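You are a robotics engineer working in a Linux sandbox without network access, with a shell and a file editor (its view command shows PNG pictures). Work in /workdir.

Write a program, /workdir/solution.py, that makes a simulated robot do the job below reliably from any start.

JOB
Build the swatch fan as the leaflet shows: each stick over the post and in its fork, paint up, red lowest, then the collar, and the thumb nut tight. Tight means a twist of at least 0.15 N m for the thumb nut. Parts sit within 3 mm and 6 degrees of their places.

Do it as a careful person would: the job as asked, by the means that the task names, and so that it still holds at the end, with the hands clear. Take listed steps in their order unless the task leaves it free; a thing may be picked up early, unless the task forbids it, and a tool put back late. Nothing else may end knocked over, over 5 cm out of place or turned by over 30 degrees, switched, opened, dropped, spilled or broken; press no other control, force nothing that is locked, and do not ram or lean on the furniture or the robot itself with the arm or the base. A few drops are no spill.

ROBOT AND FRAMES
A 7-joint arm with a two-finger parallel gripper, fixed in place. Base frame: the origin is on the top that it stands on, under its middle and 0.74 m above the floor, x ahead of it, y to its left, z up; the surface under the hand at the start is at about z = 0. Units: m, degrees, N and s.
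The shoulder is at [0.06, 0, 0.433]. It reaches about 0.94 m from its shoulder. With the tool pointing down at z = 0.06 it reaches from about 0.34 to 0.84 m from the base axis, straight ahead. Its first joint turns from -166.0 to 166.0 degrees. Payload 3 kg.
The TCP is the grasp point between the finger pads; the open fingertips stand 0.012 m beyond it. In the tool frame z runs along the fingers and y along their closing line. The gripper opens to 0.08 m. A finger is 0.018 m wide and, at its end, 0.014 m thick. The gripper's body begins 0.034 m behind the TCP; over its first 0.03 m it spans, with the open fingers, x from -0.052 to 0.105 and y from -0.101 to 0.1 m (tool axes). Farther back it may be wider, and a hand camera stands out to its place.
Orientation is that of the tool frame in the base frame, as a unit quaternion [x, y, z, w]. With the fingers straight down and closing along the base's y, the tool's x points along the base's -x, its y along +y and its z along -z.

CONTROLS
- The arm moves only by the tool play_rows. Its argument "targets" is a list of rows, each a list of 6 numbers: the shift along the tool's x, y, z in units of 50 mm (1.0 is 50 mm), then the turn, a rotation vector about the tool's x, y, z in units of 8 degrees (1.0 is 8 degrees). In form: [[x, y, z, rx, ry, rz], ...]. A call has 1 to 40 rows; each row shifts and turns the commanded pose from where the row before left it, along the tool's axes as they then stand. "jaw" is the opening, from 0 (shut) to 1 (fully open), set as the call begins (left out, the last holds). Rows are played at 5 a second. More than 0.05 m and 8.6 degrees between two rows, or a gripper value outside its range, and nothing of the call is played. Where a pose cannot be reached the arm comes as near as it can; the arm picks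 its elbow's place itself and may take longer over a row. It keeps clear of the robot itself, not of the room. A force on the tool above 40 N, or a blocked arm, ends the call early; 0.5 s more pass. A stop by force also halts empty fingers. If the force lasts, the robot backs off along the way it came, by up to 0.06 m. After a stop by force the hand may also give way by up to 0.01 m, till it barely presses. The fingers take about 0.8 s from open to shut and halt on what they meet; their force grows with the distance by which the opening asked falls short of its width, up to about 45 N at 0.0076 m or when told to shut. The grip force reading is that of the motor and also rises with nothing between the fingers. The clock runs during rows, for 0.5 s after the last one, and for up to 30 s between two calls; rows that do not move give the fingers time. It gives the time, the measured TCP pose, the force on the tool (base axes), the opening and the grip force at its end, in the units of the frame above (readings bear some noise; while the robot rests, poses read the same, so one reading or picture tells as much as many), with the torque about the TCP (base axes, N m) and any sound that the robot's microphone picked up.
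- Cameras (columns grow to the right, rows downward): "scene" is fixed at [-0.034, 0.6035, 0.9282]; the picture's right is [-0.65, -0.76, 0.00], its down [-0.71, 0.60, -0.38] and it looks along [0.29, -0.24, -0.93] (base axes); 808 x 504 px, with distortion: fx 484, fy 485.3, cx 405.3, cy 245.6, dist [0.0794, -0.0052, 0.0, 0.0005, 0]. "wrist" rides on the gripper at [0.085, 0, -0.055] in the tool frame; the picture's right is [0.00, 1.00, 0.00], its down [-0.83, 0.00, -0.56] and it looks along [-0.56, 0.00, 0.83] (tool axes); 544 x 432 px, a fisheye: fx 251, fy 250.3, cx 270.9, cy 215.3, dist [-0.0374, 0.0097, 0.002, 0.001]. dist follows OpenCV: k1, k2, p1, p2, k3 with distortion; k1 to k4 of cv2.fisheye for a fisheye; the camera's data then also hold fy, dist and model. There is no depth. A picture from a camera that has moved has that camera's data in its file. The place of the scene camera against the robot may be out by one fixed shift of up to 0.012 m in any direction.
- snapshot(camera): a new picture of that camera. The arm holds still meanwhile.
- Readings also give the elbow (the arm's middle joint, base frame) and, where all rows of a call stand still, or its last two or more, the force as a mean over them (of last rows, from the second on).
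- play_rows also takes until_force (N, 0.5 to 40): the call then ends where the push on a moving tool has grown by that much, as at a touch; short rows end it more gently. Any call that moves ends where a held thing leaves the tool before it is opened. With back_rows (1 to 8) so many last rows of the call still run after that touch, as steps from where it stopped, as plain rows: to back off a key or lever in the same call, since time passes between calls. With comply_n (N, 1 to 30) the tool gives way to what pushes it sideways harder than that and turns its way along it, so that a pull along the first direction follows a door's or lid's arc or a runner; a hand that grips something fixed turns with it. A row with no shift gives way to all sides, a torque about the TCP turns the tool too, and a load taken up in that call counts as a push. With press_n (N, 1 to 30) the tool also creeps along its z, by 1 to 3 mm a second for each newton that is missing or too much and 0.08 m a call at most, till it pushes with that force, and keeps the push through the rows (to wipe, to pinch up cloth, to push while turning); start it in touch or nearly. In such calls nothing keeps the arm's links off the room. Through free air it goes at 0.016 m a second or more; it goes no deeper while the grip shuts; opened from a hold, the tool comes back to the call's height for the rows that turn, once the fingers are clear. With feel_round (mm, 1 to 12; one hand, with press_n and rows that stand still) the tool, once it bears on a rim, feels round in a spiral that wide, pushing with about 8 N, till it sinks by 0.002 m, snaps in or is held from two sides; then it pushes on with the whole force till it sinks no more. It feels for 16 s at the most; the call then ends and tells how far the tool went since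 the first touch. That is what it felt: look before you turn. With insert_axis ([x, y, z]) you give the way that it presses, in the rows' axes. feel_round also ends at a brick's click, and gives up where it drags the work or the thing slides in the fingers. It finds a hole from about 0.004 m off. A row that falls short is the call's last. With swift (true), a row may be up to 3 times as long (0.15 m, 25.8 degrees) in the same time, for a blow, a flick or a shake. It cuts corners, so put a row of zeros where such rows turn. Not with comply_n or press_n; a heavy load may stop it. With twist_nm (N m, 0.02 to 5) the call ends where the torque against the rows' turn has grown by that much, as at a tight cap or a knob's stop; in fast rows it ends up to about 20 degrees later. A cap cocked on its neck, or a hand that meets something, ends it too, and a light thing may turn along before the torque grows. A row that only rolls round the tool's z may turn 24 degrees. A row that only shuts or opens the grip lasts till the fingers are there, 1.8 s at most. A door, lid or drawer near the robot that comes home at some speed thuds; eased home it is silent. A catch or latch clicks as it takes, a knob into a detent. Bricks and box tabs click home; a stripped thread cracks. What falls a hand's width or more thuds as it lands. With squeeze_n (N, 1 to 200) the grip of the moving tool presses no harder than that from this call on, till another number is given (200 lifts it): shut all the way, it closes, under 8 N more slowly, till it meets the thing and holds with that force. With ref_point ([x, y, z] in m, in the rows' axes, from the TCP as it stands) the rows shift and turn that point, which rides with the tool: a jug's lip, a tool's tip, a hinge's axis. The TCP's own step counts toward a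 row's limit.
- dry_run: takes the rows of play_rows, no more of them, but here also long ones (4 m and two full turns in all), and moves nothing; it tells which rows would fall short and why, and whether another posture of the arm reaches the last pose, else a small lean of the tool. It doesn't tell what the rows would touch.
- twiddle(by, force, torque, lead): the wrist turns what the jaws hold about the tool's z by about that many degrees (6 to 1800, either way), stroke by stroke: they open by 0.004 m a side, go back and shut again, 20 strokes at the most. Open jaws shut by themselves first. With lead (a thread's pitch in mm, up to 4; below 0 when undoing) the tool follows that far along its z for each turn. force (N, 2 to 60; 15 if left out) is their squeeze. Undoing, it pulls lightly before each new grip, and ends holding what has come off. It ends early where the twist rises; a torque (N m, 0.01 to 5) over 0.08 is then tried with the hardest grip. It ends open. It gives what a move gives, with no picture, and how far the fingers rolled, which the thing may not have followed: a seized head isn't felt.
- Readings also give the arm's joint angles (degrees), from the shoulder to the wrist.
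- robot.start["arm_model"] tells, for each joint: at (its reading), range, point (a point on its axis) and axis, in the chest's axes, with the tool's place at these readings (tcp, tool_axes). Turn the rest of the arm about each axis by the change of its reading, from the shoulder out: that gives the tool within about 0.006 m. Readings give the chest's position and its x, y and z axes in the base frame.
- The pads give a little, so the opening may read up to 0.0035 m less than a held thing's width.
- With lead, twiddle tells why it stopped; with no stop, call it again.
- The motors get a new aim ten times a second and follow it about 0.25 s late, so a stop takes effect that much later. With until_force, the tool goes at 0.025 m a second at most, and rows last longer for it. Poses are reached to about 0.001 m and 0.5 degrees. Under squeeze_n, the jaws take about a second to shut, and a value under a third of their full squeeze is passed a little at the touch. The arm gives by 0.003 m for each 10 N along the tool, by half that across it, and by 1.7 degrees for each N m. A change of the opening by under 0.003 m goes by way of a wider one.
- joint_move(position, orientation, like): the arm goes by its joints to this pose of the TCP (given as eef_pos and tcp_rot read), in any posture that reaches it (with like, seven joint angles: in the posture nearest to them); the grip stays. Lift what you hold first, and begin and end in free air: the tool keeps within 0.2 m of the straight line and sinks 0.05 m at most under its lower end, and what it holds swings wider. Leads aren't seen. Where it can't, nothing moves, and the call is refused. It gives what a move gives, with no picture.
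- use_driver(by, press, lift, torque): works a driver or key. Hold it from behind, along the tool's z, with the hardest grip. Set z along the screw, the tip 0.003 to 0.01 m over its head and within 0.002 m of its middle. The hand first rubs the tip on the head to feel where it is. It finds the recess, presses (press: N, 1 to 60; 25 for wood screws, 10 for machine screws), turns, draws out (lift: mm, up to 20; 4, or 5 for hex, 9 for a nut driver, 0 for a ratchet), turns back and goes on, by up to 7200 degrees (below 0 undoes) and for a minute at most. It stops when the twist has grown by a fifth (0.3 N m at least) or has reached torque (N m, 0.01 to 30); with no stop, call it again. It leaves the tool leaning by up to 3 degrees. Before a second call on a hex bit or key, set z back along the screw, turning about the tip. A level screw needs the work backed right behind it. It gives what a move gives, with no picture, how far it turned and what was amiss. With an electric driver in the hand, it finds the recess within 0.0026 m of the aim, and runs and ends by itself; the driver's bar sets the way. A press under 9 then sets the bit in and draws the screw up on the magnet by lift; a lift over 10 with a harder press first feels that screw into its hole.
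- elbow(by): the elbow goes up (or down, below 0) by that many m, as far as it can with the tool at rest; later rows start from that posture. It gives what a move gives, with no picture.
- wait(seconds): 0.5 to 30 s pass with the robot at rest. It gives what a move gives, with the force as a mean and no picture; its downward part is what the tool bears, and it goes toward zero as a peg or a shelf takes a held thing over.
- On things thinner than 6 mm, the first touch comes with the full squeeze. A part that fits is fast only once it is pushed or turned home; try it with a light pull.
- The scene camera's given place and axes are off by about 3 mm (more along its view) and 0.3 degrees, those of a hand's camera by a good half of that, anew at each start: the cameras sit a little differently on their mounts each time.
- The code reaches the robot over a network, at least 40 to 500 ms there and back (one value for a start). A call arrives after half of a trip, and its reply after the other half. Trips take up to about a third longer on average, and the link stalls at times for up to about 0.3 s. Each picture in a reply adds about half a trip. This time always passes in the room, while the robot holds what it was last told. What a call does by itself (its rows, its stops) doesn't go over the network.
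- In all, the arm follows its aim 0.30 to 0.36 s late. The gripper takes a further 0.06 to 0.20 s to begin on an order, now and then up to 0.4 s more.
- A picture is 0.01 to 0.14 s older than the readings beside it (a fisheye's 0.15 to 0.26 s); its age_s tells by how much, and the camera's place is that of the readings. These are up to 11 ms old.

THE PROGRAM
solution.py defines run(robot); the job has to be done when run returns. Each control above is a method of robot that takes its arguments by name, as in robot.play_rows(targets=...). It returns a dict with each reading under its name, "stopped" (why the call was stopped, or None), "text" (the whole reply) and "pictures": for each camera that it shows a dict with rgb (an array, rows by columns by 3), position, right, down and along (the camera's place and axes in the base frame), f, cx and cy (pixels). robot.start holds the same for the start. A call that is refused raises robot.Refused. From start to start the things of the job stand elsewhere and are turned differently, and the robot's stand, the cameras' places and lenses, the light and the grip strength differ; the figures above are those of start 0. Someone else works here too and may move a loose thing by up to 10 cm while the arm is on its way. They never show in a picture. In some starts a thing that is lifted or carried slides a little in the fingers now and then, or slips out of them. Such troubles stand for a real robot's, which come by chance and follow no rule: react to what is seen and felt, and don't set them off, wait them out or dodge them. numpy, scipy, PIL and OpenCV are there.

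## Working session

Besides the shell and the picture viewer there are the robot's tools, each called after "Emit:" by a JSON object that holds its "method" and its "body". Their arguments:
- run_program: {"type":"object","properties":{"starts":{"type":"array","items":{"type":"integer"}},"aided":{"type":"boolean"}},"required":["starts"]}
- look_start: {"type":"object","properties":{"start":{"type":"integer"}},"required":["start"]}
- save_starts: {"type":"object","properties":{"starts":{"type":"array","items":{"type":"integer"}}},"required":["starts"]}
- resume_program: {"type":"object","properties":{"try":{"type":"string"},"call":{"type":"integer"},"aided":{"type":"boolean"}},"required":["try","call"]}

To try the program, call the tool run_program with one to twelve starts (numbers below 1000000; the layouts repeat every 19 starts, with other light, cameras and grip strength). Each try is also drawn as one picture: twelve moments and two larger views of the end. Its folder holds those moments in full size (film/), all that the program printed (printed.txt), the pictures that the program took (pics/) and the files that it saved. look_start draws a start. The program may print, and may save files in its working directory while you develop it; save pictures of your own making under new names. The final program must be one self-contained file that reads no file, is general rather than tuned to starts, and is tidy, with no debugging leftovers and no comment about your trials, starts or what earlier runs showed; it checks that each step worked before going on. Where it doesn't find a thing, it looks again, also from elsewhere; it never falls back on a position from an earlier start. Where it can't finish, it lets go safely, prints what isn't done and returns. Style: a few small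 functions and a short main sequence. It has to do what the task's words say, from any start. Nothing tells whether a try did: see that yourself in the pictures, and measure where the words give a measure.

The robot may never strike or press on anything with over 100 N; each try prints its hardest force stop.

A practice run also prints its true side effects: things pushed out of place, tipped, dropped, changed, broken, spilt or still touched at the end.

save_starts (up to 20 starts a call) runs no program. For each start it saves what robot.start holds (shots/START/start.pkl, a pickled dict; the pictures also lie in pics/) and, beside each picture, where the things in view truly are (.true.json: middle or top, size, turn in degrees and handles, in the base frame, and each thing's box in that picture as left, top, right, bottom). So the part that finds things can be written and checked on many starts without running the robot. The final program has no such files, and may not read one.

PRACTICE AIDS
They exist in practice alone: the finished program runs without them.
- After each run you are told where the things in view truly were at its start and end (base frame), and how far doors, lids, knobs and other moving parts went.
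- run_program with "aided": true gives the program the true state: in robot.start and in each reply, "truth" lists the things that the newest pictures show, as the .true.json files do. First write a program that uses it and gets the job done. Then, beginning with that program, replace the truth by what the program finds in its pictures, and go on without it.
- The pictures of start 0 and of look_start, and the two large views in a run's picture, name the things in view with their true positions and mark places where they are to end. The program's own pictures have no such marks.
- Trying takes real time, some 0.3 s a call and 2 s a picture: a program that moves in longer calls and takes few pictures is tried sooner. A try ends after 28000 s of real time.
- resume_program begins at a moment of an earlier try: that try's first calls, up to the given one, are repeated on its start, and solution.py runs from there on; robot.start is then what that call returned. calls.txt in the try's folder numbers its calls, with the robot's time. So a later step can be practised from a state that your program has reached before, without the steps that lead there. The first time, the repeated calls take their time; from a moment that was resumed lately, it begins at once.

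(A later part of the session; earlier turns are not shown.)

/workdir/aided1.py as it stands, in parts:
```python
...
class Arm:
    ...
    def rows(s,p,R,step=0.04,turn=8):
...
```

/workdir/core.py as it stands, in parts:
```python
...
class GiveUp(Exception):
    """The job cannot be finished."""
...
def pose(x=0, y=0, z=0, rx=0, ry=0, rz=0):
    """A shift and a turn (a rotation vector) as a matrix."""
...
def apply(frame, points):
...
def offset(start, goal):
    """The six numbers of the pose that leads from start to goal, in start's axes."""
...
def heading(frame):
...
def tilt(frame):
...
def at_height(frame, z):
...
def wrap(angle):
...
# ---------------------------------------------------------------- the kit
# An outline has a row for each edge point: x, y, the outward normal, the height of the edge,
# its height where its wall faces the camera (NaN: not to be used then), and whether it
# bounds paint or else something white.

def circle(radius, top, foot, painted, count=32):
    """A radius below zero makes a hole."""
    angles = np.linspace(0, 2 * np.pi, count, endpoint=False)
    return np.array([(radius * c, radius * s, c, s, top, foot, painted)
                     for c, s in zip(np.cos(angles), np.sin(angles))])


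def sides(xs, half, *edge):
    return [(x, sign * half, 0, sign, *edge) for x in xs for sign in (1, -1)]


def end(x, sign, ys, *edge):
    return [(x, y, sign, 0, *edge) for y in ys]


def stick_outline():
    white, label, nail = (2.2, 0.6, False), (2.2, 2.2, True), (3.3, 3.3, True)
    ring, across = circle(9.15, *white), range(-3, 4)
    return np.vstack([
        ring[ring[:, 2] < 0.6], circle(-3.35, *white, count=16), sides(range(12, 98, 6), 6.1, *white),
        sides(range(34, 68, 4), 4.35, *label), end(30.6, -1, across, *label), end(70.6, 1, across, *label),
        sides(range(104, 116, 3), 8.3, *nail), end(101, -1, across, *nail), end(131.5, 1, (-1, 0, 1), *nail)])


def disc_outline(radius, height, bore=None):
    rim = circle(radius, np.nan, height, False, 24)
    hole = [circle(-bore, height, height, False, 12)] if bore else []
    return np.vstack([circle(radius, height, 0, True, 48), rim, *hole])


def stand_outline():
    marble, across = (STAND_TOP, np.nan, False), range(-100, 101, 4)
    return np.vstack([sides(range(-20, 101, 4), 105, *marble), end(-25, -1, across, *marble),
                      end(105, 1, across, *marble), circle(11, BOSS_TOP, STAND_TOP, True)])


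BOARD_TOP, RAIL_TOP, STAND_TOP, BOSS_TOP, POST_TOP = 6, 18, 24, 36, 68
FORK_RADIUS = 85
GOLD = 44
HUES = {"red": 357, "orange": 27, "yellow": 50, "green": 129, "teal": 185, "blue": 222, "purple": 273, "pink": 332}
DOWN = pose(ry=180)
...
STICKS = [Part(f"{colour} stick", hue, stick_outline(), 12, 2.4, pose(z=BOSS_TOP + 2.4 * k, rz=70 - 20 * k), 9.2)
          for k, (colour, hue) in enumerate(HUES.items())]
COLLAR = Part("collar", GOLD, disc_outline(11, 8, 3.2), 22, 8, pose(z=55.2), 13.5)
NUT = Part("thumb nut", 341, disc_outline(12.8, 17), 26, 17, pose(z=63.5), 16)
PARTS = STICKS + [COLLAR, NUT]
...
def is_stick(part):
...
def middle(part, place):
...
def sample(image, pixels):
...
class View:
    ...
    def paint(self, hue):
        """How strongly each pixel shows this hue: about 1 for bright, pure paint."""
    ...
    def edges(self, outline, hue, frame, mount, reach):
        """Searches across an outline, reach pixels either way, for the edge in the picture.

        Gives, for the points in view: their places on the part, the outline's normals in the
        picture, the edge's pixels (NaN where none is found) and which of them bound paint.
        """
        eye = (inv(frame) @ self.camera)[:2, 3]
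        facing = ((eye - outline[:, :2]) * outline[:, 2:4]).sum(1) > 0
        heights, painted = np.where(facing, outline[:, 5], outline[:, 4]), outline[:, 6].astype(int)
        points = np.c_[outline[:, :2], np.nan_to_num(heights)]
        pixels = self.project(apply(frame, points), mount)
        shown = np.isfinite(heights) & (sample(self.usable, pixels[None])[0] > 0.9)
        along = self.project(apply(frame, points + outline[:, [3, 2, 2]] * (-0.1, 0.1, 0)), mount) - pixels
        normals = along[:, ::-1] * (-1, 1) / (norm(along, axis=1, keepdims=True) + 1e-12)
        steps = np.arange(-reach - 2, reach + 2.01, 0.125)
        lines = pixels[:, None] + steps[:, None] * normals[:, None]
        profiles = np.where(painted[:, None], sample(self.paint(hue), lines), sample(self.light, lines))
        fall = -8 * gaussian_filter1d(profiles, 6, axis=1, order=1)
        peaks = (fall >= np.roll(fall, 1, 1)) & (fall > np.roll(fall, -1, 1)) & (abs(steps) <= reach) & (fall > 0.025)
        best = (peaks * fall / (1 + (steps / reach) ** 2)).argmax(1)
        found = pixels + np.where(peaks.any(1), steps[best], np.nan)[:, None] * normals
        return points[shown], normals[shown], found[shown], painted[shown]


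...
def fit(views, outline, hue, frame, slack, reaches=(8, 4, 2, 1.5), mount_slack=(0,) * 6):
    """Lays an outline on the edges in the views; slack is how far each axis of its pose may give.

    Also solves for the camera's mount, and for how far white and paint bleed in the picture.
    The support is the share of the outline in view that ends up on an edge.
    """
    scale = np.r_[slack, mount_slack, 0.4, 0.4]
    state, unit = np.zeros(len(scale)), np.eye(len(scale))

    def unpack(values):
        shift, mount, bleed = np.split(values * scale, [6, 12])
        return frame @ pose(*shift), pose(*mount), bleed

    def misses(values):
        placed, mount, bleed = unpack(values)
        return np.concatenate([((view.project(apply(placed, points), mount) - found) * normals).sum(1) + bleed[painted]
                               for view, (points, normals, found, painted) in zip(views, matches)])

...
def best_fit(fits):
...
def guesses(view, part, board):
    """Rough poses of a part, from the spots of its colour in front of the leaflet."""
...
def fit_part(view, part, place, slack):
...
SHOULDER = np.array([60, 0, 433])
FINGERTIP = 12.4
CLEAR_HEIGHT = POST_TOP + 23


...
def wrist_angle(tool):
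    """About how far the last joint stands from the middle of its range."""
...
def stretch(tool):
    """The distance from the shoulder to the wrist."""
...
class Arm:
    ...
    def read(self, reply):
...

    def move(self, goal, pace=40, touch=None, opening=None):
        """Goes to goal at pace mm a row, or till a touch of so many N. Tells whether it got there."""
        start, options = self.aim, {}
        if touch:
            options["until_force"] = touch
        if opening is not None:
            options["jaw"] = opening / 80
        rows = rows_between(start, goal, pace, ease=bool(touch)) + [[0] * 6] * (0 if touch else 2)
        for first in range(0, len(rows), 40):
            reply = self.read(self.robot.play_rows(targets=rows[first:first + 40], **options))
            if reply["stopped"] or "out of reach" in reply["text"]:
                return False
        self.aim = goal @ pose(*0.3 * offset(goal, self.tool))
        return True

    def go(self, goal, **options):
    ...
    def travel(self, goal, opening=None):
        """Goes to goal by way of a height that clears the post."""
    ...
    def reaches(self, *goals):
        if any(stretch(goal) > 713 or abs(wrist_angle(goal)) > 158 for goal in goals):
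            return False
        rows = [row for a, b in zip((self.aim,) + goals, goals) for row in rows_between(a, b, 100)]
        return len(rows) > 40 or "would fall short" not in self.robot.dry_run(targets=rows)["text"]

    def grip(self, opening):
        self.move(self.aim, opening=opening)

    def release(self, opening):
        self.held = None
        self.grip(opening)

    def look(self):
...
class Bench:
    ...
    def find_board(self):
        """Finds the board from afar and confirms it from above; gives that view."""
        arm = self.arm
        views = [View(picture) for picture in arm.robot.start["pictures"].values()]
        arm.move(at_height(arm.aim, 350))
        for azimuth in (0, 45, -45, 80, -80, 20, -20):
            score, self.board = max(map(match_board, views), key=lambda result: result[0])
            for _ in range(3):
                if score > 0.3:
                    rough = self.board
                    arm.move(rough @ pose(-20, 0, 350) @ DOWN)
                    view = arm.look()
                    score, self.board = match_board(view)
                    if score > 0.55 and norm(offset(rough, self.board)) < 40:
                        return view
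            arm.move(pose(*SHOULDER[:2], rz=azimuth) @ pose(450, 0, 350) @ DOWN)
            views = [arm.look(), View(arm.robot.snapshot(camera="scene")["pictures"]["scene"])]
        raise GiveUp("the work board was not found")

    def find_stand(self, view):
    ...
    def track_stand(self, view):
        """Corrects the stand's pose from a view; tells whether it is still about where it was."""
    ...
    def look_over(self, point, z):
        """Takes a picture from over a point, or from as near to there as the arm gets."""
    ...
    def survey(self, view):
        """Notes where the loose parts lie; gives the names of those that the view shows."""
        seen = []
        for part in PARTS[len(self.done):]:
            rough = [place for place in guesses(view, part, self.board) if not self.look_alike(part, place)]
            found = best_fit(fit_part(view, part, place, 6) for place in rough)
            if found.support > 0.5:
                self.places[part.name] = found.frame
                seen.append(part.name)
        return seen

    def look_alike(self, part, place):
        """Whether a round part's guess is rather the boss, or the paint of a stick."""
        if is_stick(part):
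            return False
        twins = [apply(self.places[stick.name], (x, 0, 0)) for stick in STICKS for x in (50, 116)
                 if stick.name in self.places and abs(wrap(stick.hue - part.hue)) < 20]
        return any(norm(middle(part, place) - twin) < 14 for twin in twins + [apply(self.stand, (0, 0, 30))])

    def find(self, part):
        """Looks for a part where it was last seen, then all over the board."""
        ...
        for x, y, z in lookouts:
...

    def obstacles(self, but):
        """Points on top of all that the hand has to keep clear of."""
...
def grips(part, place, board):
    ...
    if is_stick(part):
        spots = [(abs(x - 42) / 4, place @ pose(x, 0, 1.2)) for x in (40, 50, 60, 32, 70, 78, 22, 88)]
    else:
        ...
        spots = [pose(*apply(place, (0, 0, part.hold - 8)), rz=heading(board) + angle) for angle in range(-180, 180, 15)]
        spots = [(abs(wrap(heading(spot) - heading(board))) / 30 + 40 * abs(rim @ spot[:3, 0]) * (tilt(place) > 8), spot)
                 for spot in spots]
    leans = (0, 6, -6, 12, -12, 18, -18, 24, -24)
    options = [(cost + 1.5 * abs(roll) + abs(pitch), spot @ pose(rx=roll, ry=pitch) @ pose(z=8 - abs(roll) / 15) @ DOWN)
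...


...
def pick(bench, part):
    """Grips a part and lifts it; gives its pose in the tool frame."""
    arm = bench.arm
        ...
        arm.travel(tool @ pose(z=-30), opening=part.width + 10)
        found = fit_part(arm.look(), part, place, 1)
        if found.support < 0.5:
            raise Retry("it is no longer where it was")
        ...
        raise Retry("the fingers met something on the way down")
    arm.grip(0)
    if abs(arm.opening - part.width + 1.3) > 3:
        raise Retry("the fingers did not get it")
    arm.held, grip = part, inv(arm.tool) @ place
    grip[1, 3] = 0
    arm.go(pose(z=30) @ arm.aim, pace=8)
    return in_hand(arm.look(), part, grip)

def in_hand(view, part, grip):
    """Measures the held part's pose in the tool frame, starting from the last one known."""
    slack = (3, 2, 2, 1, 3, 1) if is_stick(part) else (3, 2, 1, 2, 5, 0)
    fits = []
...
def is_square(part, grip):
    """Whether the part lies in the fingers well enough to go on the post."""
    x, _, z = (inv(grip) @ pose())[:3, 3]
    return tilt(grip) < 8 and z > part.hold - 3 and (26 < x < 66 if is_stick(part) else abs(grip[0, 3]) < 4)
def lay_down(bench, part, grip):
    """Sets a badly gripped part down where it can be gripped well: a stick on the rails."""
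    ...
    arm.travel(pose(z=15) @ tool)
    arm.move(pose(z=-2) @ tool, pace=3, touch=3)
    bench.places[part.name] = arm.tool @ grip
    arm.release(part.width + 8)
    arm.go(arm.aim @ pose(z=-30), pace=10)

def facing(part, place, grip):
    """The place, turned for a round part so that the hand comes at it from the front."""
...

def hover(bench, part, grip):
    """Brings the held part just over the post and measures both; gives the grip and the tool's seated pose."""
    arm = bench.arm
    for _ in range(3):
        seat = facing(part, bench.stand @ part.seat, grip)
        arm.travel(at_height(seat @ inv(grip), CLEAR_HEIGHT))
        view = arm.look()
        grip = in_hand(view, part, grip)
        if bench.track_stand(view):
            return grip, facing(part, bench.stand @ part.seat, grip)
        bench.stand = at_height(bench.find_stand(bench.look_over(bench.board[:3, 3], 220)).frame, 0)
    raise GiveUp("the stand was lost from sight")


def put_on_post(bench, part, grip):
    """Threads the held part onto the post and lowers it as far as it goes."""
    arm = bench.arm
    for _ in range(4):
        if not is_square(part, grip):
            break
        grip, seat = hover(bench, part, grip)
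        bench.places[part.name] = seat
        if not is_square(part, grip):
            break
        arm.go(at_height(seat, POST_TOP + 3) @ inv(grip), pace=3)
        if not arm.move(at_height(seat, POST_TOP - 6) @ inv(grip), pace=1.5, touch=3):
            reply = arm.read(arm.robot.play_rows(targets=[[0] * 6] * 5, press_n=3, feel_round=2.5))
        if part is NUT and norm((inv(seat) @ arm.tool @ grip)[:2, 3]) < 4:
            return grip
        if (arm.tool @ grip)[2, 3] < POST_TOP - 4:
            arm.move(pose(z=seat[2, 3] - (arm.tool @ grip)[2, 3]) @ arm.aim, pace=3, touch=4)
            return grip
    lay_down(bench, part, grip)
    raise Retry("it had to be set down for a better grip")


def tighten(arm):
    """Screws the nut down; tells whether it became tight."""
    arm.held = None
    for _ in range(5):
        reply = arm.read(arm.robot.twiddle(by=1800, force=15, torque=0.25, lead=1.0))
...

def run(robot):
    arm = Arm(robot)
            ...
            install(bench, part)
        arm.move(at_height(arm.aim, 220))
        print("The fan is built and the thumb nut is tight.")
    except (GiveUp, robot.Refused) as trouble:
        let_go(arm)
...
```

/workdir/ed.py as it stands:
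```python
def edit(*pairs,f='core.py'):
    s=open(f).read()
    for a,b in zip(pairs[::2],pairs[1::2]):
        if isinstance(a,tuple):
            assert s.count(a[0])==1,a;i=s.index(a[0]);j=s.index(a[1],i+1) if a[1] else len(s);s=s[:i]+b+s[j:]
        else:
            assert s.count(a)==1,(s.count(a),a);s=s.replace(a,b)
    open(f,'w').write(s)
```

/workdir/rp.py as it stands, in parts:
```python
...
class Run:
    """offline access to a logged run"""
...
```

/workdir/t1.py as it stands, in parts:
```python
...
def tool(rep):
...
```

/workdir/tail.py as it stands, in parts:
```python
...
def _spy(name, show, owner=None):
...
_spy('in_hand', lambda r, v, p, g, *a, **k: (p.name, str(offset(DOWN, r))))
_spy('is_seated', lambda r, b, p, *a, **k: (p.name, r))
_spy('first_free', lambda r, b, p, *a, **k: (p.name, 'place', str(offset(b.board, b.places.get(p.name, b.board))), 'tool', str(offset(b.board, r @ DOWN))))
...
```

```bash
cd /workdir && python3 - <<'E'
from ed import edit
edit(
('# An outline has','def stand_outline'),'''# An outline has a row for each edge point: x, y, the outward normal, the height of the edge,
# its height where its wall faces the camera (either may be NaN: no edge then), and its kind.

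WHITE, PAINT, CREASE = range(3)


def circle(radius, *edge, count=32):
    """A radius below zero makes a hole."""
    angles = np.linspace(0, 2 * np.pi, count, endpoint=False)
    return np.array([(radius * c, radius * s, c, s, *edge) for c, s in zip(np.cos(angles), np.sin(angles))])


def sides(xs, half, *edge):
    return [(x, sign * half, 0, sign, *edge) for x in xs for sign in (1, -1)]


def end(x, sign, ys, *edge):
    return [(x, y, sign, 0, *edge) for y in ys]


def stick_outline():
    white, label, nail = (2.2, 0.6, WHITE), (2.2, 2.2, PAINT), (3.3, 3.3, PAINT)
    ring, across = circle(9.15, *white), range(-3, 4)
    return np.vstack([
        ring[ring[:, 2] < 0.6], circle(-3.35, *white, count=16), sides(range(12, 98, 6), 6.1, *white),
        sides(range(34, 68, 4), 4.35, *label), end(30.6, -1, across, *label), end(70.6, 1, across, *label),
        sides(range(104, 116, 3), 8.1, *nail), end(101, -1, across, *nail), end(131.3, 1, (-1, 0, 1), *nail)])


def collar_outline():
    return np.vstack([circle(11, 8, np.nan, PAINT, count=48), circle(11, np.nan, 8, CREASE),
                      circle(-3.2, 8, 8, CREASE, count=12)])


def nut_outline():
    return np.vstack([circle(12.8, 17, 0, PAINT, count=48), circle(12.8, np.nan, 17, CREASE)])


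''',
"(STAND_TOP, np.nan, False)","(STAND_TOP, np.nan, WHITE)","STAND_TOP, True)","STAND_TOP, PAINT)",
"disc_outline(11, 8, 3.2)","collar_outline()","disc_outline(12.8, 17), 26, 17, pose(z=63.5)","nut_outline(), 26, 17, pose(z=66)",
"which of them bound paint.","their kinds.",
"heights, painted = np","heights, kinds = np",
'''        profiles = np.where(painted[:, None], sample(self.paint(hue), lines), sample(self.light, lines))
        fall = -8 * gaussian_filter1d(profiles, 6, axis=1, order=1)
''','''        profiles = np.where(kinds[:, None] == PAINT, sample(self.paint(hue), lines), sample(self.light, lines))
        fall = -8 * gaussian_filter1d(profiles, 6, axis=1, order=1)
        fall[kinds == CREASE] = 2 * abs(fall[kinds == CREASE])
''',"found[shown], painted[shown]","found[shown], kinds[shown]","0.4, 0.4]","0.3, 0.3, 0]",
"bleed[painted]\n","bleed[kinds]\n","found, painted) in","found, kinds) in",
"stretch(goal) > 713","stretch(goal) > 716",
'''    def grip(self, opening):
        self.move(self.aim, opening=opening)

    def release(self, opening):
        self.held = None
        self.grip(opening)
''','''    def lower(self, depth):
        """Goes straight down, and eases off if it touches something on the way."""
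        if not self.move(pose(z=-depth) @ self.aim, pace=3, touch=4):
            self.move(pose(z=1) @ self.aim)

    def release(self):
        self.held = None
        self.move(self.aim, opening=min(80, self.opening + 10))
''',
"[place for place in guesses(view, part, self.board) if not self.look_alike(part, place)]","[place for place in guesses(view, part, self.board) if is_stick(part) or self.may_lie(part, place)]",
("    def look_alike(","    def find(self"),'''    def may_lie(self, part, place):
        """Whether a round part has something under it there, and is not just the boss or a stick's paint."""
        twins = [apply(self.places[stick.name], (x, 0, 0)) for stick in STICKS for x in (40, 60, 116)
                 if stick.name in self.places and abs(wrap(stick.hue - part.hue)) < 20]
        if any(norm(middle(part, place) - twin) < 10 for twin in twins + [apply(self.stand, (0, 0, 30))]):
            return False
        return place[2, 3] <= BOARD_TOP or norm(self.obstacles(but=part) - place[:3, 3], axis=1).min() < 12

''',
"[(abs(x - 42) / 4, place @ pose(x, 0, 1.2)) for x in (40, 50, 60, 32, 70, 78, 22, 88)]","[(abs(x - 44) / 4 + 12 * (abs(x - 48) > 15), place @ pose(x, 0, 1.2))\n                 for x in (40, 50, 60, 36, 72, 24, 86)]",
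"(tilt(place) > 8)","(tilt(place) > 10)",
"leans = (0, 6,","leans = (0, 3, -3, 6,",
"        found = fit_part(arm.look(), part, place, 1)\n","        view = arm.look()\n        found = best_fit(fit_part(view, part, pose(z=z) @ place, 1) for z in (0, -6, 6, -14, 14))\n",
"    arm.grip(0)\n","    arm.move(arm.aim, opening=0)\n",
'''    grip[1, 3] = 0
    arm.go(pose(z=30) @ arm.aim, pace=8)
''','''    arm.go(pose(z=30) @ arm.aim, pace=10, touch=6)
''',
"    slack = (3, 2, 2, 1, 3, 1) if is_stick(part) else (3, 2, 1, 2, 5, 0)","    slack = (3, 2, 2, 1, 3, 1) if is_stick(part) else (2, 1, 0.5, 0.5, 4, 0)",
"    x, _, z = (inv(grip) @ pose())[:3, 3]","    x, _, z = inv(grip)[:3, 3]",
'''    arm.move(pose(z=-2) @ tool, pace=3, touch=3)
''','''    arm.lower(17)
''',"    arm.release(part.width + 8)\n    arm.go(arm.aim","    arm.release()\n    arm.go(arm.aim",
("def hover(","def run("),'''def hover(bench, part, grip):
    """Brings the held part over the post and measures both; gives the grip and the part's seat."""
    arm = bench.arm
    for _ in range(3):
        turn = facing(part, part.seat, grip)
        if part is NUT:
            turn = turn @ pose(rz=max(0, wrist_angle(bench.stand @ DOWN) - 50))
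        arm.travel(at_height(bench.stand @ turn @ inv(grip), CLEAR_HEIGHT + 4 * (part is NUT)))
        view = arm.look()
        grip = in_hand(view, part, grip)
        if bench.track_stand(view):
            return grip, bench.stand @ turn
        bench.stand = bench.find_stand(bench.look_over(bench.board[:3, 3], 220)).frame
    raise GiveUp("the stand was lost from sight")


def slip_over(arm, goal, grip):
    """Lowers a part's hole onto the post, feeling for it if need be; tells whether it went on."""
    if not arm.move(at_height(goal, POST_TOP - 6) @ inv(grip), pace=1.5, touch=3):
        arm.play(STILL * 5, press_n=3, feel_round=2.5)
    return (arm.tool @ grip)[2, 3] < POST_TOP - 4


def start_thread(arm, goal, grip, search):
    """Sets the nut on the post and gives it a quarter turn; tells whether it then resists a light pull."""
    if arm.move(at_height(goal, POST_TOP - 6) @ inv(grip), pace=1.5, touch=3):
        return False
    if search:
        arm.play(STILL * 5, press_n=3, feel_round=search)
    arm.play(STILL * 3 + [[0, 0, 0, 0, 0, 1]] * 11, press_n=4, comply_n=1, ref_point=(grip[:3, 3] / 1000).tolist())
    return not arm.move(pose(z=4) @ arm.aim, pace=1, touch=3)


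def put_on_post(bench, part, grip):
    """Puts the held part on the post, or sets it down if it lies too badly in the fingers for that."""
    arm = bench.arm
    for search in (0, 2, 3, 4):
        if is_square(part, grip):
            grip, seat = hover(bench, part, grip)
        if not is_square(part, grip):
            break
        bench.places[part.name] = seat
        arm.go(at_height(seat, POST_TOP + 3) @ inv(grip), pace=3)
        if part is NUT and start_thread(arm, seat, grip, search):
            return
        if part is not NUT and slip_over(arm, seat, grip):
            arm.lower((arm.tool @ grip - seat)[2, 3])
            return
    lay_down(bench, part, grip)


def seat_error(bench, part):
    """Looks at a part on the post; gives how far its hole and its far end are from their seat, or None."""
    angle = heading(part.seat)
    bench.arm.travel(bench.stand @ pose(rz=angle) @ (pose(45, 0, 105) if is_stick(part) else pose(0, 0, 125)) @ DOWN)
    view = bench.arm.look()
    bench.track_stand(view)
    seat = bench.stand @ part.seat
    found = fit([view], part.outline, part.hue, seat, (1, 1, 3, 1, 3, 4) if is_stick(part) else (0.3, 0.3, 3, 1, 1, 0))
    if found.support < 0.45:
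        return None
    bench.places[part.name] = found.frame
    marks = [(0, 0, 0), (FORK_RADIUS * is_stick(part), 0, 0)]
    return apply(inv(seat) @ found.frame, marks) - marks


def is_seated(bench, part):
    error = seat_error(bench, part)
    return error is not None and norm(error[0] / (2, 2, 5)) < 1 and norm(error[1]) < 3


def install(bench, part):
    """Tries until the part sits in its place."""
    for _ in range(10):
        try:
            put_on_post(bench, part, pick(bench, part))
            bench.arm.release()
        except Retry as trouble:
            print(f"{part.name}: {trouble}; trying again")
            let_go(bench.arm)
        if is_seated(bench, part):
            bench.done.append(part.name)
            return
    raise GiveUp(f"the {part.name} could not be fitted")


def tighten(bench):
    """Screws the started nut down until it is tight on the collar."""
    arm = bench.arm
    for _ in range(3):
        arm.travel(bench.stand @ NUT.seat @ pose(z=NUT.hold) @ DOWN, opening=NUT.width + 12)
        for _ in range(4):
            why = arm.read(arm.robot.twiddle(by=1800, force=15, torque=TIGHT, lead=1.0))["stopped"]
            if why:
                break
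        arm.release()
        error = seat_error(bench, NUT)
        if "rose to the torque" in (why or "") and error is not None and error[0, 2] < -1:
            return
    raise GiveUp("the thumb nut did not get tight")


def let_go(arm):
    """Lowers what is still held till it touches, opens the fingers and lifts the hand clear."""
    if arm.held:
        arm.held = None
        arm.lower(arm.tool[2, 3] - FINGERTIP)
    arm.release()
    arm.move(at_height(arm.aim, max(arm.tool[2, 3], POST_TOP + 50)), pace=15)


''',
"        arm.move(at_height(arm.aim, 220))","        tighten(bench)\n        arm.move(at_height(arm.aim, 220))",
"except (GiveUp, robot","except (GiveUp, Retry, robot",
"GOLD = 44\n","TIGHT = 0.25\nGOLD = 44\n",
"FINGERTIP = 12.4\n","FINGERTIP = 12.4\nSTILL = [[0] * 6]\n",
"[[0] * 6] * (0 if touch else 2)","STILL * (0 if touch else 2)",
"self.read(self.robot.play_rows(targets=rows[first:first + 40], **options))","self.play(rows[first:first + 40], **options)",
"    def move(self, goal","    def play(self, rows, **options):\n        return self.read(self.robot.play_rows(targets=rows, **options))\n\n    def move(self, goal",
)
edit("_spy('is_seated', lambda r, b, p, *a, **k: (p.name, r))","_spy('seat_error', lambda r, b, p, *a, **k: (p.name, str(np.ravel(r)), 'stand', str(offset(b.board, b.stand))))",f='tail.py')
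E
python3 t7.py | tail -27; cat core.py tail.py > solution.py; python3 - <<'E'
from rp import *
r=Run('010_start0');b=r.bench;b.done=[p.name for p in STICKS];b.places={p.name:b.stand@p.seat for p in STICKS}
for i in [i for i in r.pics if i>200][:6]:
    t=time.time();s=b.survey(r.view(i));print(i,[(n,offset(b.board,b.places[n]).round()) for n in s],round(time.time()-t,1))
E
```

```text
8 265 top collar [-130.6  100.     9.3   -0.1   -1.9] 1.0
8 269 pre collar [-123.5  101.4    2.2   -3.1   15.5] 0.6
10 202 top collar [-51.7 122.5  10.    0.6  -3.1] 1.0
10 206 pre collar [-52.2 122.5   7.7  -0.1  -2.1] 1.0
10 212 held collar [ -0.2   1.2 -14.8   0.7  -2. ] 0.98
3 204 top collar [-43.7 365.2   3.7  -0.3   3.6] 1.0
3 208 pre collar [-44.4 365.2   2.8   0.1   1.4] 1.0
3 214 held collar [  0.3  -1.  -15.7   0.4   0.6] 0.83
3 217 hover collar [  0.2  -1.  -15.7  -0.    0.8] 0.83
3 228 top thumb nut [-102.3   85.    10.7   -0.    -0.8] 0.97
3 232 pre thumb nut [-102.    85.1    7.    -0.3   -2.5] 0.95
3 243 held thumb nut [  0.8  -1.6 -19.3  -5.4   4.8] 0.65
3 285 hover thumb nut [  2.7  -0.6 -20.3   2.3   5.2] 0.61
7 200 top collar [ -95.7 -149.     8.1   -0.7   -1.1] 1.0
7 204 pre collar [ -95.6 -148.9    7.2    0.4   -1.3] 1.0
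7 210 held collar [ -0.2  -0.8 -14.4  -1.9   0.6] 0.89
7 213 hover collar [  0.6  -0.8 -15.2  -1.5   1. ] 0.89
7 239 top thumb nut [-173.2   31.7    7.4    0.   -10.9] 0.98
7 255 pre thumb nut [-214.    63.5   -0.5   -0.1   -2.5] 0.83
7 261 held thumb nut [  2.   -0.7 -17.   -0.5  -3.4] 0.83
7 264 hover thumb nut [  0.5  -0.7 -16.5   1.9   6. ] 0.64
17 199 top collar [ 109.8 -190.8    8.3    0.5   -4.4] 1.0
17 203 pre collar [ 110.3 -190.8    7.1    0.6   -2.6] 1.0
top [-54.26  17.14   0.11   0.95] [2.51 0.54 0.56 0.02] 0.907563025210084
pre [-53.79  18.07  -0.24   0.92] [2.58 0.55 0.25 0.05] 0.6974789915966386
held [-0.14  0.08 -0.09  0.93] [0.18 0.29 0.16 0.1 ] 0.5087719298245614
hover [-0.02 -0.04 -0.19  0.77] [0.18 0.28 0.2  0.11] 0.391304347826087
203 [('thumb nut', array([  50., -176.,    7.,   -4.,    5.,    0.]))] 0.4
206 [] 0.3
209 [('collar', array([-123.,  197.,    6.,    2.,   -1.,    0.])), ('thumb nut', array([-158.,  -72.,    7.,   -7.,   10.,    0.]))] 0.3
212 [('collar', array([-122.,  197.,    8.,    1.,   -1.,    0.]))] 0.2
215 [('thumb nut', array([  73., -158.,    6.,   10.,   -3.,    0.]))] 0.2
218 [('collar', array([142.,  40.,   6.,   9.,  12.,   0.])), ('thumb nut', array([  77., -174.,    5.,   15.,    2.,    0.]))] 0.3
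```

```bash
cd /workdir && wc -l core.py && sed -n 1,330p core.py
```

```text
771 core.py
"""Builds the swatch fan: eight sticks over the post, then the collar, then the thumb nut.

Lengths are in mm, angles in degrees, and poses are 4 x 4 matrices in the base frame.
A part's frame lies on its underside, in the middle of its hole; a stick runs along its x.
The stand's frame lies on the table under the post, with x toward the middle of the fan.
The board's frame is the stand's when that sits in its usual place on the board.
"""
from collections import namedtuple
from itertools import permutations, product

import cv2
import numpy as np
from numpy.linalg import inv, norm
from scipy.ndimage import gaussian_filter1d
from scipy.spatial.transform import Rotation


class Retry(Exception):
    """This attempt at a part failed; another may work."""


class GiveUp(Exception):
    """The job cannot be finished."""


# ---------------------------------------------------------------- geometry

def pose(x=0, y=0, z=0, rx=0, ry=0, rz=0):
    """A shift and a turn (a rotation vector) as a matrix."""
    matrix = np.eye(4)
    matrix[:3, :3] = cv2.Rodrigues(np.radians([rx, ry, rz]))[0]
    matrix[:3, 3] = x, y, z
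    return matrix


def apply(frame, points):
    return np.asarray(points, float) @ frame[:3, :3].T + frame[:3, 3]


def offset(start, goal):
    """The six numbers of the pose that leads from start to goal, in start's axes."""
    step = inv(start) @ goal
    return np.r_[step[:3, 3], np.degrees(Rotation.from_matrix(step[:3, :3]).as_rotvec())]


def heading(frame):
    return np.degrees(np.arctan2(frame[1, 0], frame[0, 0]))


def tilt(frame):
    return np.degrees(np.arccos(min(1, abs(frame[2, 2]))))


def at_height(frame, z):
    return pose(z=z - frame[2, 3]) @ frame


def wrap(angle):
    return (angle + 180) % 360 - 180


def lattice(xs, ys, zs):
    return np.stack(np.meshgrid(xs, ys, zs, indexing="ij"), -1).reshape(-1, 3).astype(float)


# ---------------------------------------------------------------- the kit
# An outline has a row for each edge point: x, y, the outward normal, the height of the edge,
# its height where its wall faces the camera (either may be NaN: no edge then), and its kind.

WHITE, PAINT, CREASE = range(3)


def circle(radius, *edge, count=32):
    """A radius below zero makes a hole."""
    angles = np.linspace(0, 2 * np.pi, count, endpoint=False)
    return np.array([(radius * c, radius * s, c, s, *edge) for c, s in zip(np.cos(angles), np.sin(angles))])


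def sides(xs, half, *edge):
    return [(x, sign * half, 0, sign, *edge) for x in xs for sign in (1, -1)]


def end(x, sign, ys, *edge):
    return [(x, y, sign, 0, *edge) for y in ys]


def stick_outline():
    white, label, nail = (2.2, 0.6, WHITE), (2.2, 2.2, PAINT), (3.3, 3.3, PAINT)
    ring, across = circle(9.15, *white), range(-3, 4)
    return np.vstack([
        ring[ring[:, 2] < 0.6], circle(-3.35, *white, count=16), sides(range(12, 98, 6), 6.1, *white),
        sides(range(34, 68, 4), 4.35, *label), end(30.6, -1, across, *label), end(70.6, 1, across, *label),
        sides(range(104, 116, 3), 8.1, *nail), end(101, -1, across, *nail), end(131.3, 1, (-1, 0, 1), *nail)])


def collar_outline():
    return np.vstack([circle(11, 8, np.nan, PAINT, count=48), circle(11, np.nan, 8, CREASE),
                      circle(-3.2, 8, 8, CREASE, count=12)])


def nut_outline():
    return np.vstack([circle(12.8, 17, 0, PAINT, count=48), circle(12.8, np.nan, 17, CREASE)])


def stand_outline():
    marble, across = (STAND_TOP, np.nan, WHITE), range(-100, 101, 4)
    return np.vstack([sides(range(-20, 101, 4), 105, *marble), end(-25, -1, across, *marble),
                      end(105, 1, across, *marble), circle(11, BOSS_TOP, STAND_TOP, PAINT)])


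BOARD_TOP, RAIL_TOP, STAND_TOP, BOSS_TOP, POST_TOP = 6, 18, 24, 36, 68
FORK_RADIUS = 85
TIGHT = 0.25
GOLD = 44
HUES = {"red": 357, "orange": 27, "yellow": 50, "green": 129, "teal": 185, "blue": 222, "purple": 273, "pink": 332}
DOWN = pose(ry=180)

# seat: its place in the stand's frame; hold: the TCP's height over its underside in a good grip
Part = namedtuple("Part", "name hue outline width height seat hold")
STICKS = [Part(f"{colour} stick", hue, stick_outline(), 12, 2.4, pose(z=BOSS_TOP + 2.4 * k, rz=70 - 20 * k), 9.2)
          for k, (colour, hue) in enumerate(HUES.items())]
COLLAR = Part("collar", GOLD, collar_outline(), 22, 8, pose(z=55.2), 13.5)
NUT = Part("thumb nut", 341, nut_outline(), 26, 17, pose(z=66), 16)
PARTS = STICKS + [COLLAR, NUT]
STAND_OUTLINE = stand_outline()


def is_stick(part):
    return part is not COLLAR and part is not NUT


def middle(part, place):
    return apply(place, (61 * is_stick(part), 0, part.height / 2))


# ---------------------------------------------------------------- seeing

def sample(image, pixels):
    return cv2.remap(image, np.float32(pixels), None, cv2.INTER_CUBIC)


class View:
    """One picture, white-balanced, with the pose of its camera."""

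    def __init__(self, picture):
        self.lens = picture
        self.camera = pose(*np.multiply(picture["position"], 1000))
        self.camera[:3, :3] = np.transpose([picture[axis] for axis in ("right", "down", "along")])
        rgb = np.float32(picture["rgb"])
        greys = rgb[(rgb.min(2) > 40) & (rgb.max(2) < 245)]
        self.rgb = rgb / np.median(greys / greys.mean(1, keepdims=True), 0)
        self.light = self.rgb.mean(2) / 255
        self.paints = {}
        self.usable = np.ones(self.light.shape, np.float32)
        if picture.get("model") == "fisheye":
            rows, columns = np.indices(self.light.shape)
            self.usable[np.hypot(columns - picture["cx"], rows - picture["cy"]) > 0.48 * rgb.shape[1]] = 0

    def project(self, points, mount=np.eye(4)):
        """The pixels at which points of the base frame show, with the camera moved by mount."""
        x, y, z = np.moveaxis(apply(inv(self.camera @ mount), points), -1, 0)
        lens, k, radius = self.lens, self.lens.get("dist", [0] * 5), np.hypot(x, y) + 1e-9
        if lens.get("model") == "fisheye":
            angle = np.minimum(np.arctan2(radius, z), 1.4)
            scale = angle * np.polyval([k[3], k[2], k[1], k[0], 1], angle ** 2) / radius
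        else:
            slope = np.minimum(radius / np.maximum(z, 1), 1.5)
            scale = slope * np.polyval([k[4], k[1], k[0], 1], slope ** 2) / radius
        return np.stack([x * scale, y * scale], -1) * (lens["f"], lens.get("fy", lens["f"])) + (lens["cx"], lens["cy"])

    def hide(self, points):
        """Leaves out what the convex body round these points covers."""
        cv2.fillConvexPoly(self.usable, cv2.convexHull(np.int32(self.project(points).round())), 0)

    def paint(self, hue):
        """How strongly each pixel shows this hue: about 1 for bright, pure paint."""
        if hue not in self.paints:
            h, s, v = cv2.split(cv2.cvtColor(self.rgb, cv2.COLOR_RGB2HSV))
            self.paints[hue] = s * v / 150 * np.clip(2 - abs(wrap(h - hue)) / 10, 0, 1)
        return self.paints[hue]

    def edges(self, outline, hue, frame, mount, reach):
        """Searches across an outline, reach pixels either way, for the edge in the picture.

        Gives, for the points in view: their places on the part, the outline's normals in the
        picture, the edge's pixels (NaN where none is found) and their kinds.
        """
        eye = (inv(frame) @ self.camera)[:2, 3]
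        facing = ((eye - outline[:, :2]) * outline[:, 2:4]).sum(1) > 0
        heights, kinds = np.where(facing, outline[:, 5], outline[:, 4]), outline[:, 6].astype(int)
        points = np.c_[outline[:, :2], np.nan_to_num(heights)]
        pixels = self.project(apply(frame, points), mount)
        shown = np.isfinite(heights) & (sample(self.usable, pixels[None])[0] > 0.9)
        along = self.project(apply(frame, points + outline[:, [3, 2, 2]] * (-0.1, 0.1, 0)), mount) - pixels
        normals = along[:, ::-1] * (-1, 1) / (norm(along, axis=1, keepdims=True) + 1e-12)
        steps = np.arange(-reach - 2, reach + 2.01, 0.125)
        lines = pixels[:, None] + steps[:, None] * normals[:, None]
        profiles = np.where(kinds[:, None] == PAINT, sample(self.paint(hue), lines), sample(self.light, lines))
        fall = -8 * gaussian_filter1d(profiles, 6, axis=1, order=1)
        fall[kinds == CREASE] = 2 * abs(fall[kinds == CREASE])
        peaks = (fall >= np.roll(fall, 1, 1)) & (fall > np.roll(fall, -1, 1)) & (abs(steps) <= reach) & (fall > 0.025)
        best = (peaks * fall / (1 + (steps / reach) ** 2)).argmax(1)
        found = pixels + np.where(peaks.any(1), steps[best], np.nan)[:, None] * normals
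        return points[shown], normals[shown], found[shown], kinds[shown]


Fit = namedtuple("Fit", "frame support mount")


def fit(views, outline, hue, frame, slack, reaches=(8, 4, 2, 1.5), mount_slack=(0,) * 6):
    """Lays an outline on the edges in the views; slack is how far each axis of its pose may give.

    Also solves for the camera's mount, and for how far white and paint bleed in the picture.
    The support is the share of the outline in view that ends up on an edge.
    """
    scale = np.r_[slack, mount_slack, 0.3, 0.3, 0]
    state, unit = np.zeros(len(scale)), np.eye(len(scale))

    def unpack(values):
        shift, mount, bleed = np.split(values * scale, [6, 12])
        return frame @ pose(*shift), pose(*mount), bleed

    def misses(values):
        placed, mount, bleed = unpack(values)
        return np.concatenate([((view.project(apply(placed, points), mount) - found) * normals).sum(1) + bleed[kinds]
                               for view, (points, normals, found, kinds) in zip(views, matches)])

    for reach in reaches:
        matches = [view.edges(outline, hue, *unpack(state)[:2], reach) for view in views]
        miss, step = misses(state), np.zeros(len(state))
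        seen = np.isfinite(miss)
        slopes = np.array([(misses(state + nudge / 1000) - miss)[seen] * 1000 for nudge in unit])
        for width in reach * np.array([1, 0.6, 0.4, 0.3, 0.3, 0.3]):
            weighted = slopes / (1 + ((miss[seen] + step @ slopes) / width) ** 2)
            step = -np.linalg.solve(weighted @ slopes.T + unit, weighted @ miss[seen] + state)
        state = state + step
    hits = abs(np.nan_to_num(misses(state), nan=9)) < 1
    placed, mount, _ = unpack(state)
    return Fit(placed, hits.sum() / max(len(hits), len(outline) / 2), mount)


def best_fit(fits):
    return max(fits, key=lambda found: found.support, default=Fit(None, 0, None))


def match_plan(view, centre, span, headings, xs, ys):
    """Slides a plan of the light stand on its black board, cut to xs and ys, over a top-down
    copy of the view. Gives the best score and the stand's frame for it."""
    cell = xs.step
    x, y = np.meshgrid(xs, ys, indexing="ij")
    plan = np.float32((abs(x + 5) < 155) & (abs(y) < 330) & ((abs(x - 40) > 65) | (abs(y) > 105)))
    steps = np.arange(-span, span + 1, cell)
    ground = lattice(steps, steps, [RAIL_TOP]).reshape(len(steps), -1, 3)
    white = np.percentile(view.light[view.usable > 0], 80)
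    dark = np.float32(np.clip((0.45 - view.light / white) * 8, -1, 1) * view.usable)
    top = sample(dark, view.project(ground + (*centre[:2], 0)))
    results = []
    for angle in headings:
        turn = cv2.getRotationMatrix2D((span / cell, span / cell), -float(angle), 1)
        scores = cv2.matchTemplate(cv2.warpAffine(top, turn, top.shape), plan - plan.mean(), cv2.TM_CCORR)
        row, column = np.unravel_index(scores.argmax(), scores.shape)
        frame = pose(*centre[:2], rz=angle) @ pose(steps[row] - xs[0], steps[column] - ys[0])
        results.append((scores.max() / abs(plan - plan.mean()).sum(), frame))
    return max(results, key=lambda result: result[0])


def match_board(view):
    return match_plan(view, (300, 0), 1000, range(0, 360, 3), range(-190, 170, 5), range(-360, 361, 5))


def guesses(view, part, board):
    """Rough poses of a part, from the spots of its colour in front of the leaflet."""
    xs, ys, cell = np.arange(-330, 165, 1.5), np.arange(-480, 480, 1.5), 1.5
    pixels = view.project(apply(board, lattice(xs, ys, [RAIL_TOP]))).reshape(len(xs), -1, 2)
    painted = np.uint8(sample(view.paint(part.hue) * view.usable, pixels) > 0.18)
    _, _, stats, centres = cv2.connectedComponentsWithStats(cv2.morphologyEx(painted, cv2.MORPH_OPEN, np.ones((3, 3))))
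    eye = view.camera[:3, 3]
    rays = [apply(board, (xs[0] + row * cell, ys[0] + column * cell, RAIL_TOP)) - eye
            for (column, row), area in zip(centres, stats[:, 4] * cell ** 2) if 80 < area < 1800]

    def spot(ray, z):
        return eye + ray * (z - eye[2]) / ray[2]

    if not is_stick(part):
        for ray, z in product(rays, (BOARD_TOP, STAND_TOP, 45, 60)):
            yield pose(*spot(ray, z + part.height / 2)[:2], z, rz=heading(board))
        return
    for (label, nail), z, rise in product(permutations(rays, 2), (8, 20, 32, 44, 56), (0, -18, 18)):
        x, y, _ = run = spot(nail, z + rise) - spot(label, z)
        if abs(norm(run) - 64.5) < 5 and min(z + rise, z - rise) > -5:
            slope = np.degrees(np.arctan2(rise, np.hypot(x, y)))
            yield pose(*spot(label, z), rz=np.degrees(np.arctan2(y, x))) @ pose(ry=-slope) @ pose(-50.6, 0, -2.2)


def fit_part(view, part, place, slack):
    turns = (2, 6, 6) if is_stick(part) else (8, 8, 0)
    return fit([view], part.outline, part.hue, place, (slack, slack, 4, *turns))


# ---------------------------------------------------------------- the arm

SHOULDER = np.array([60, 0, 433])
FINGERTIP = 12.4
STILL = [[0] * 6]
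CLEAR_HEIGHT = POST_TOP + 23


def polar(tool):
    x, y, _ = tool[:3, 3] - SHOULDER
    return np.array([np.hypot(x, y), np.degrees(np.arctan2(y, x)), tool[2, 3]])


def wrist_angle(tool):
    """About how far the last joint stands from the middle of its range."""
    return wrap(polar(tool)[1] - heading(tool) + 225)


def stretch(tool):
    """The distance from the shoulder to the wrist."""
    back = tool[:3, 3] - 207 * tool[:3, 2] - SHOULDER
    along = back @ tool[:3, 2]
    return np.hypot(along, np.sqrt(back @ back - along ** 2) - 88)


def rows_between(start, goal, pace, ease=False):
    """Rows along an arc round the base, turning the way that the last joint allows."""
    first, last = polar(start), polar(goal)
    spin = last[1] - first[1] + wrist_angle(start) - wrist_angle(goal)
    lean = offset(pose(rz=spin) @ start, goal)[3:]
    length = norm((last - first) * (1, np.radians(max(first[0], last[0])), 1))
```

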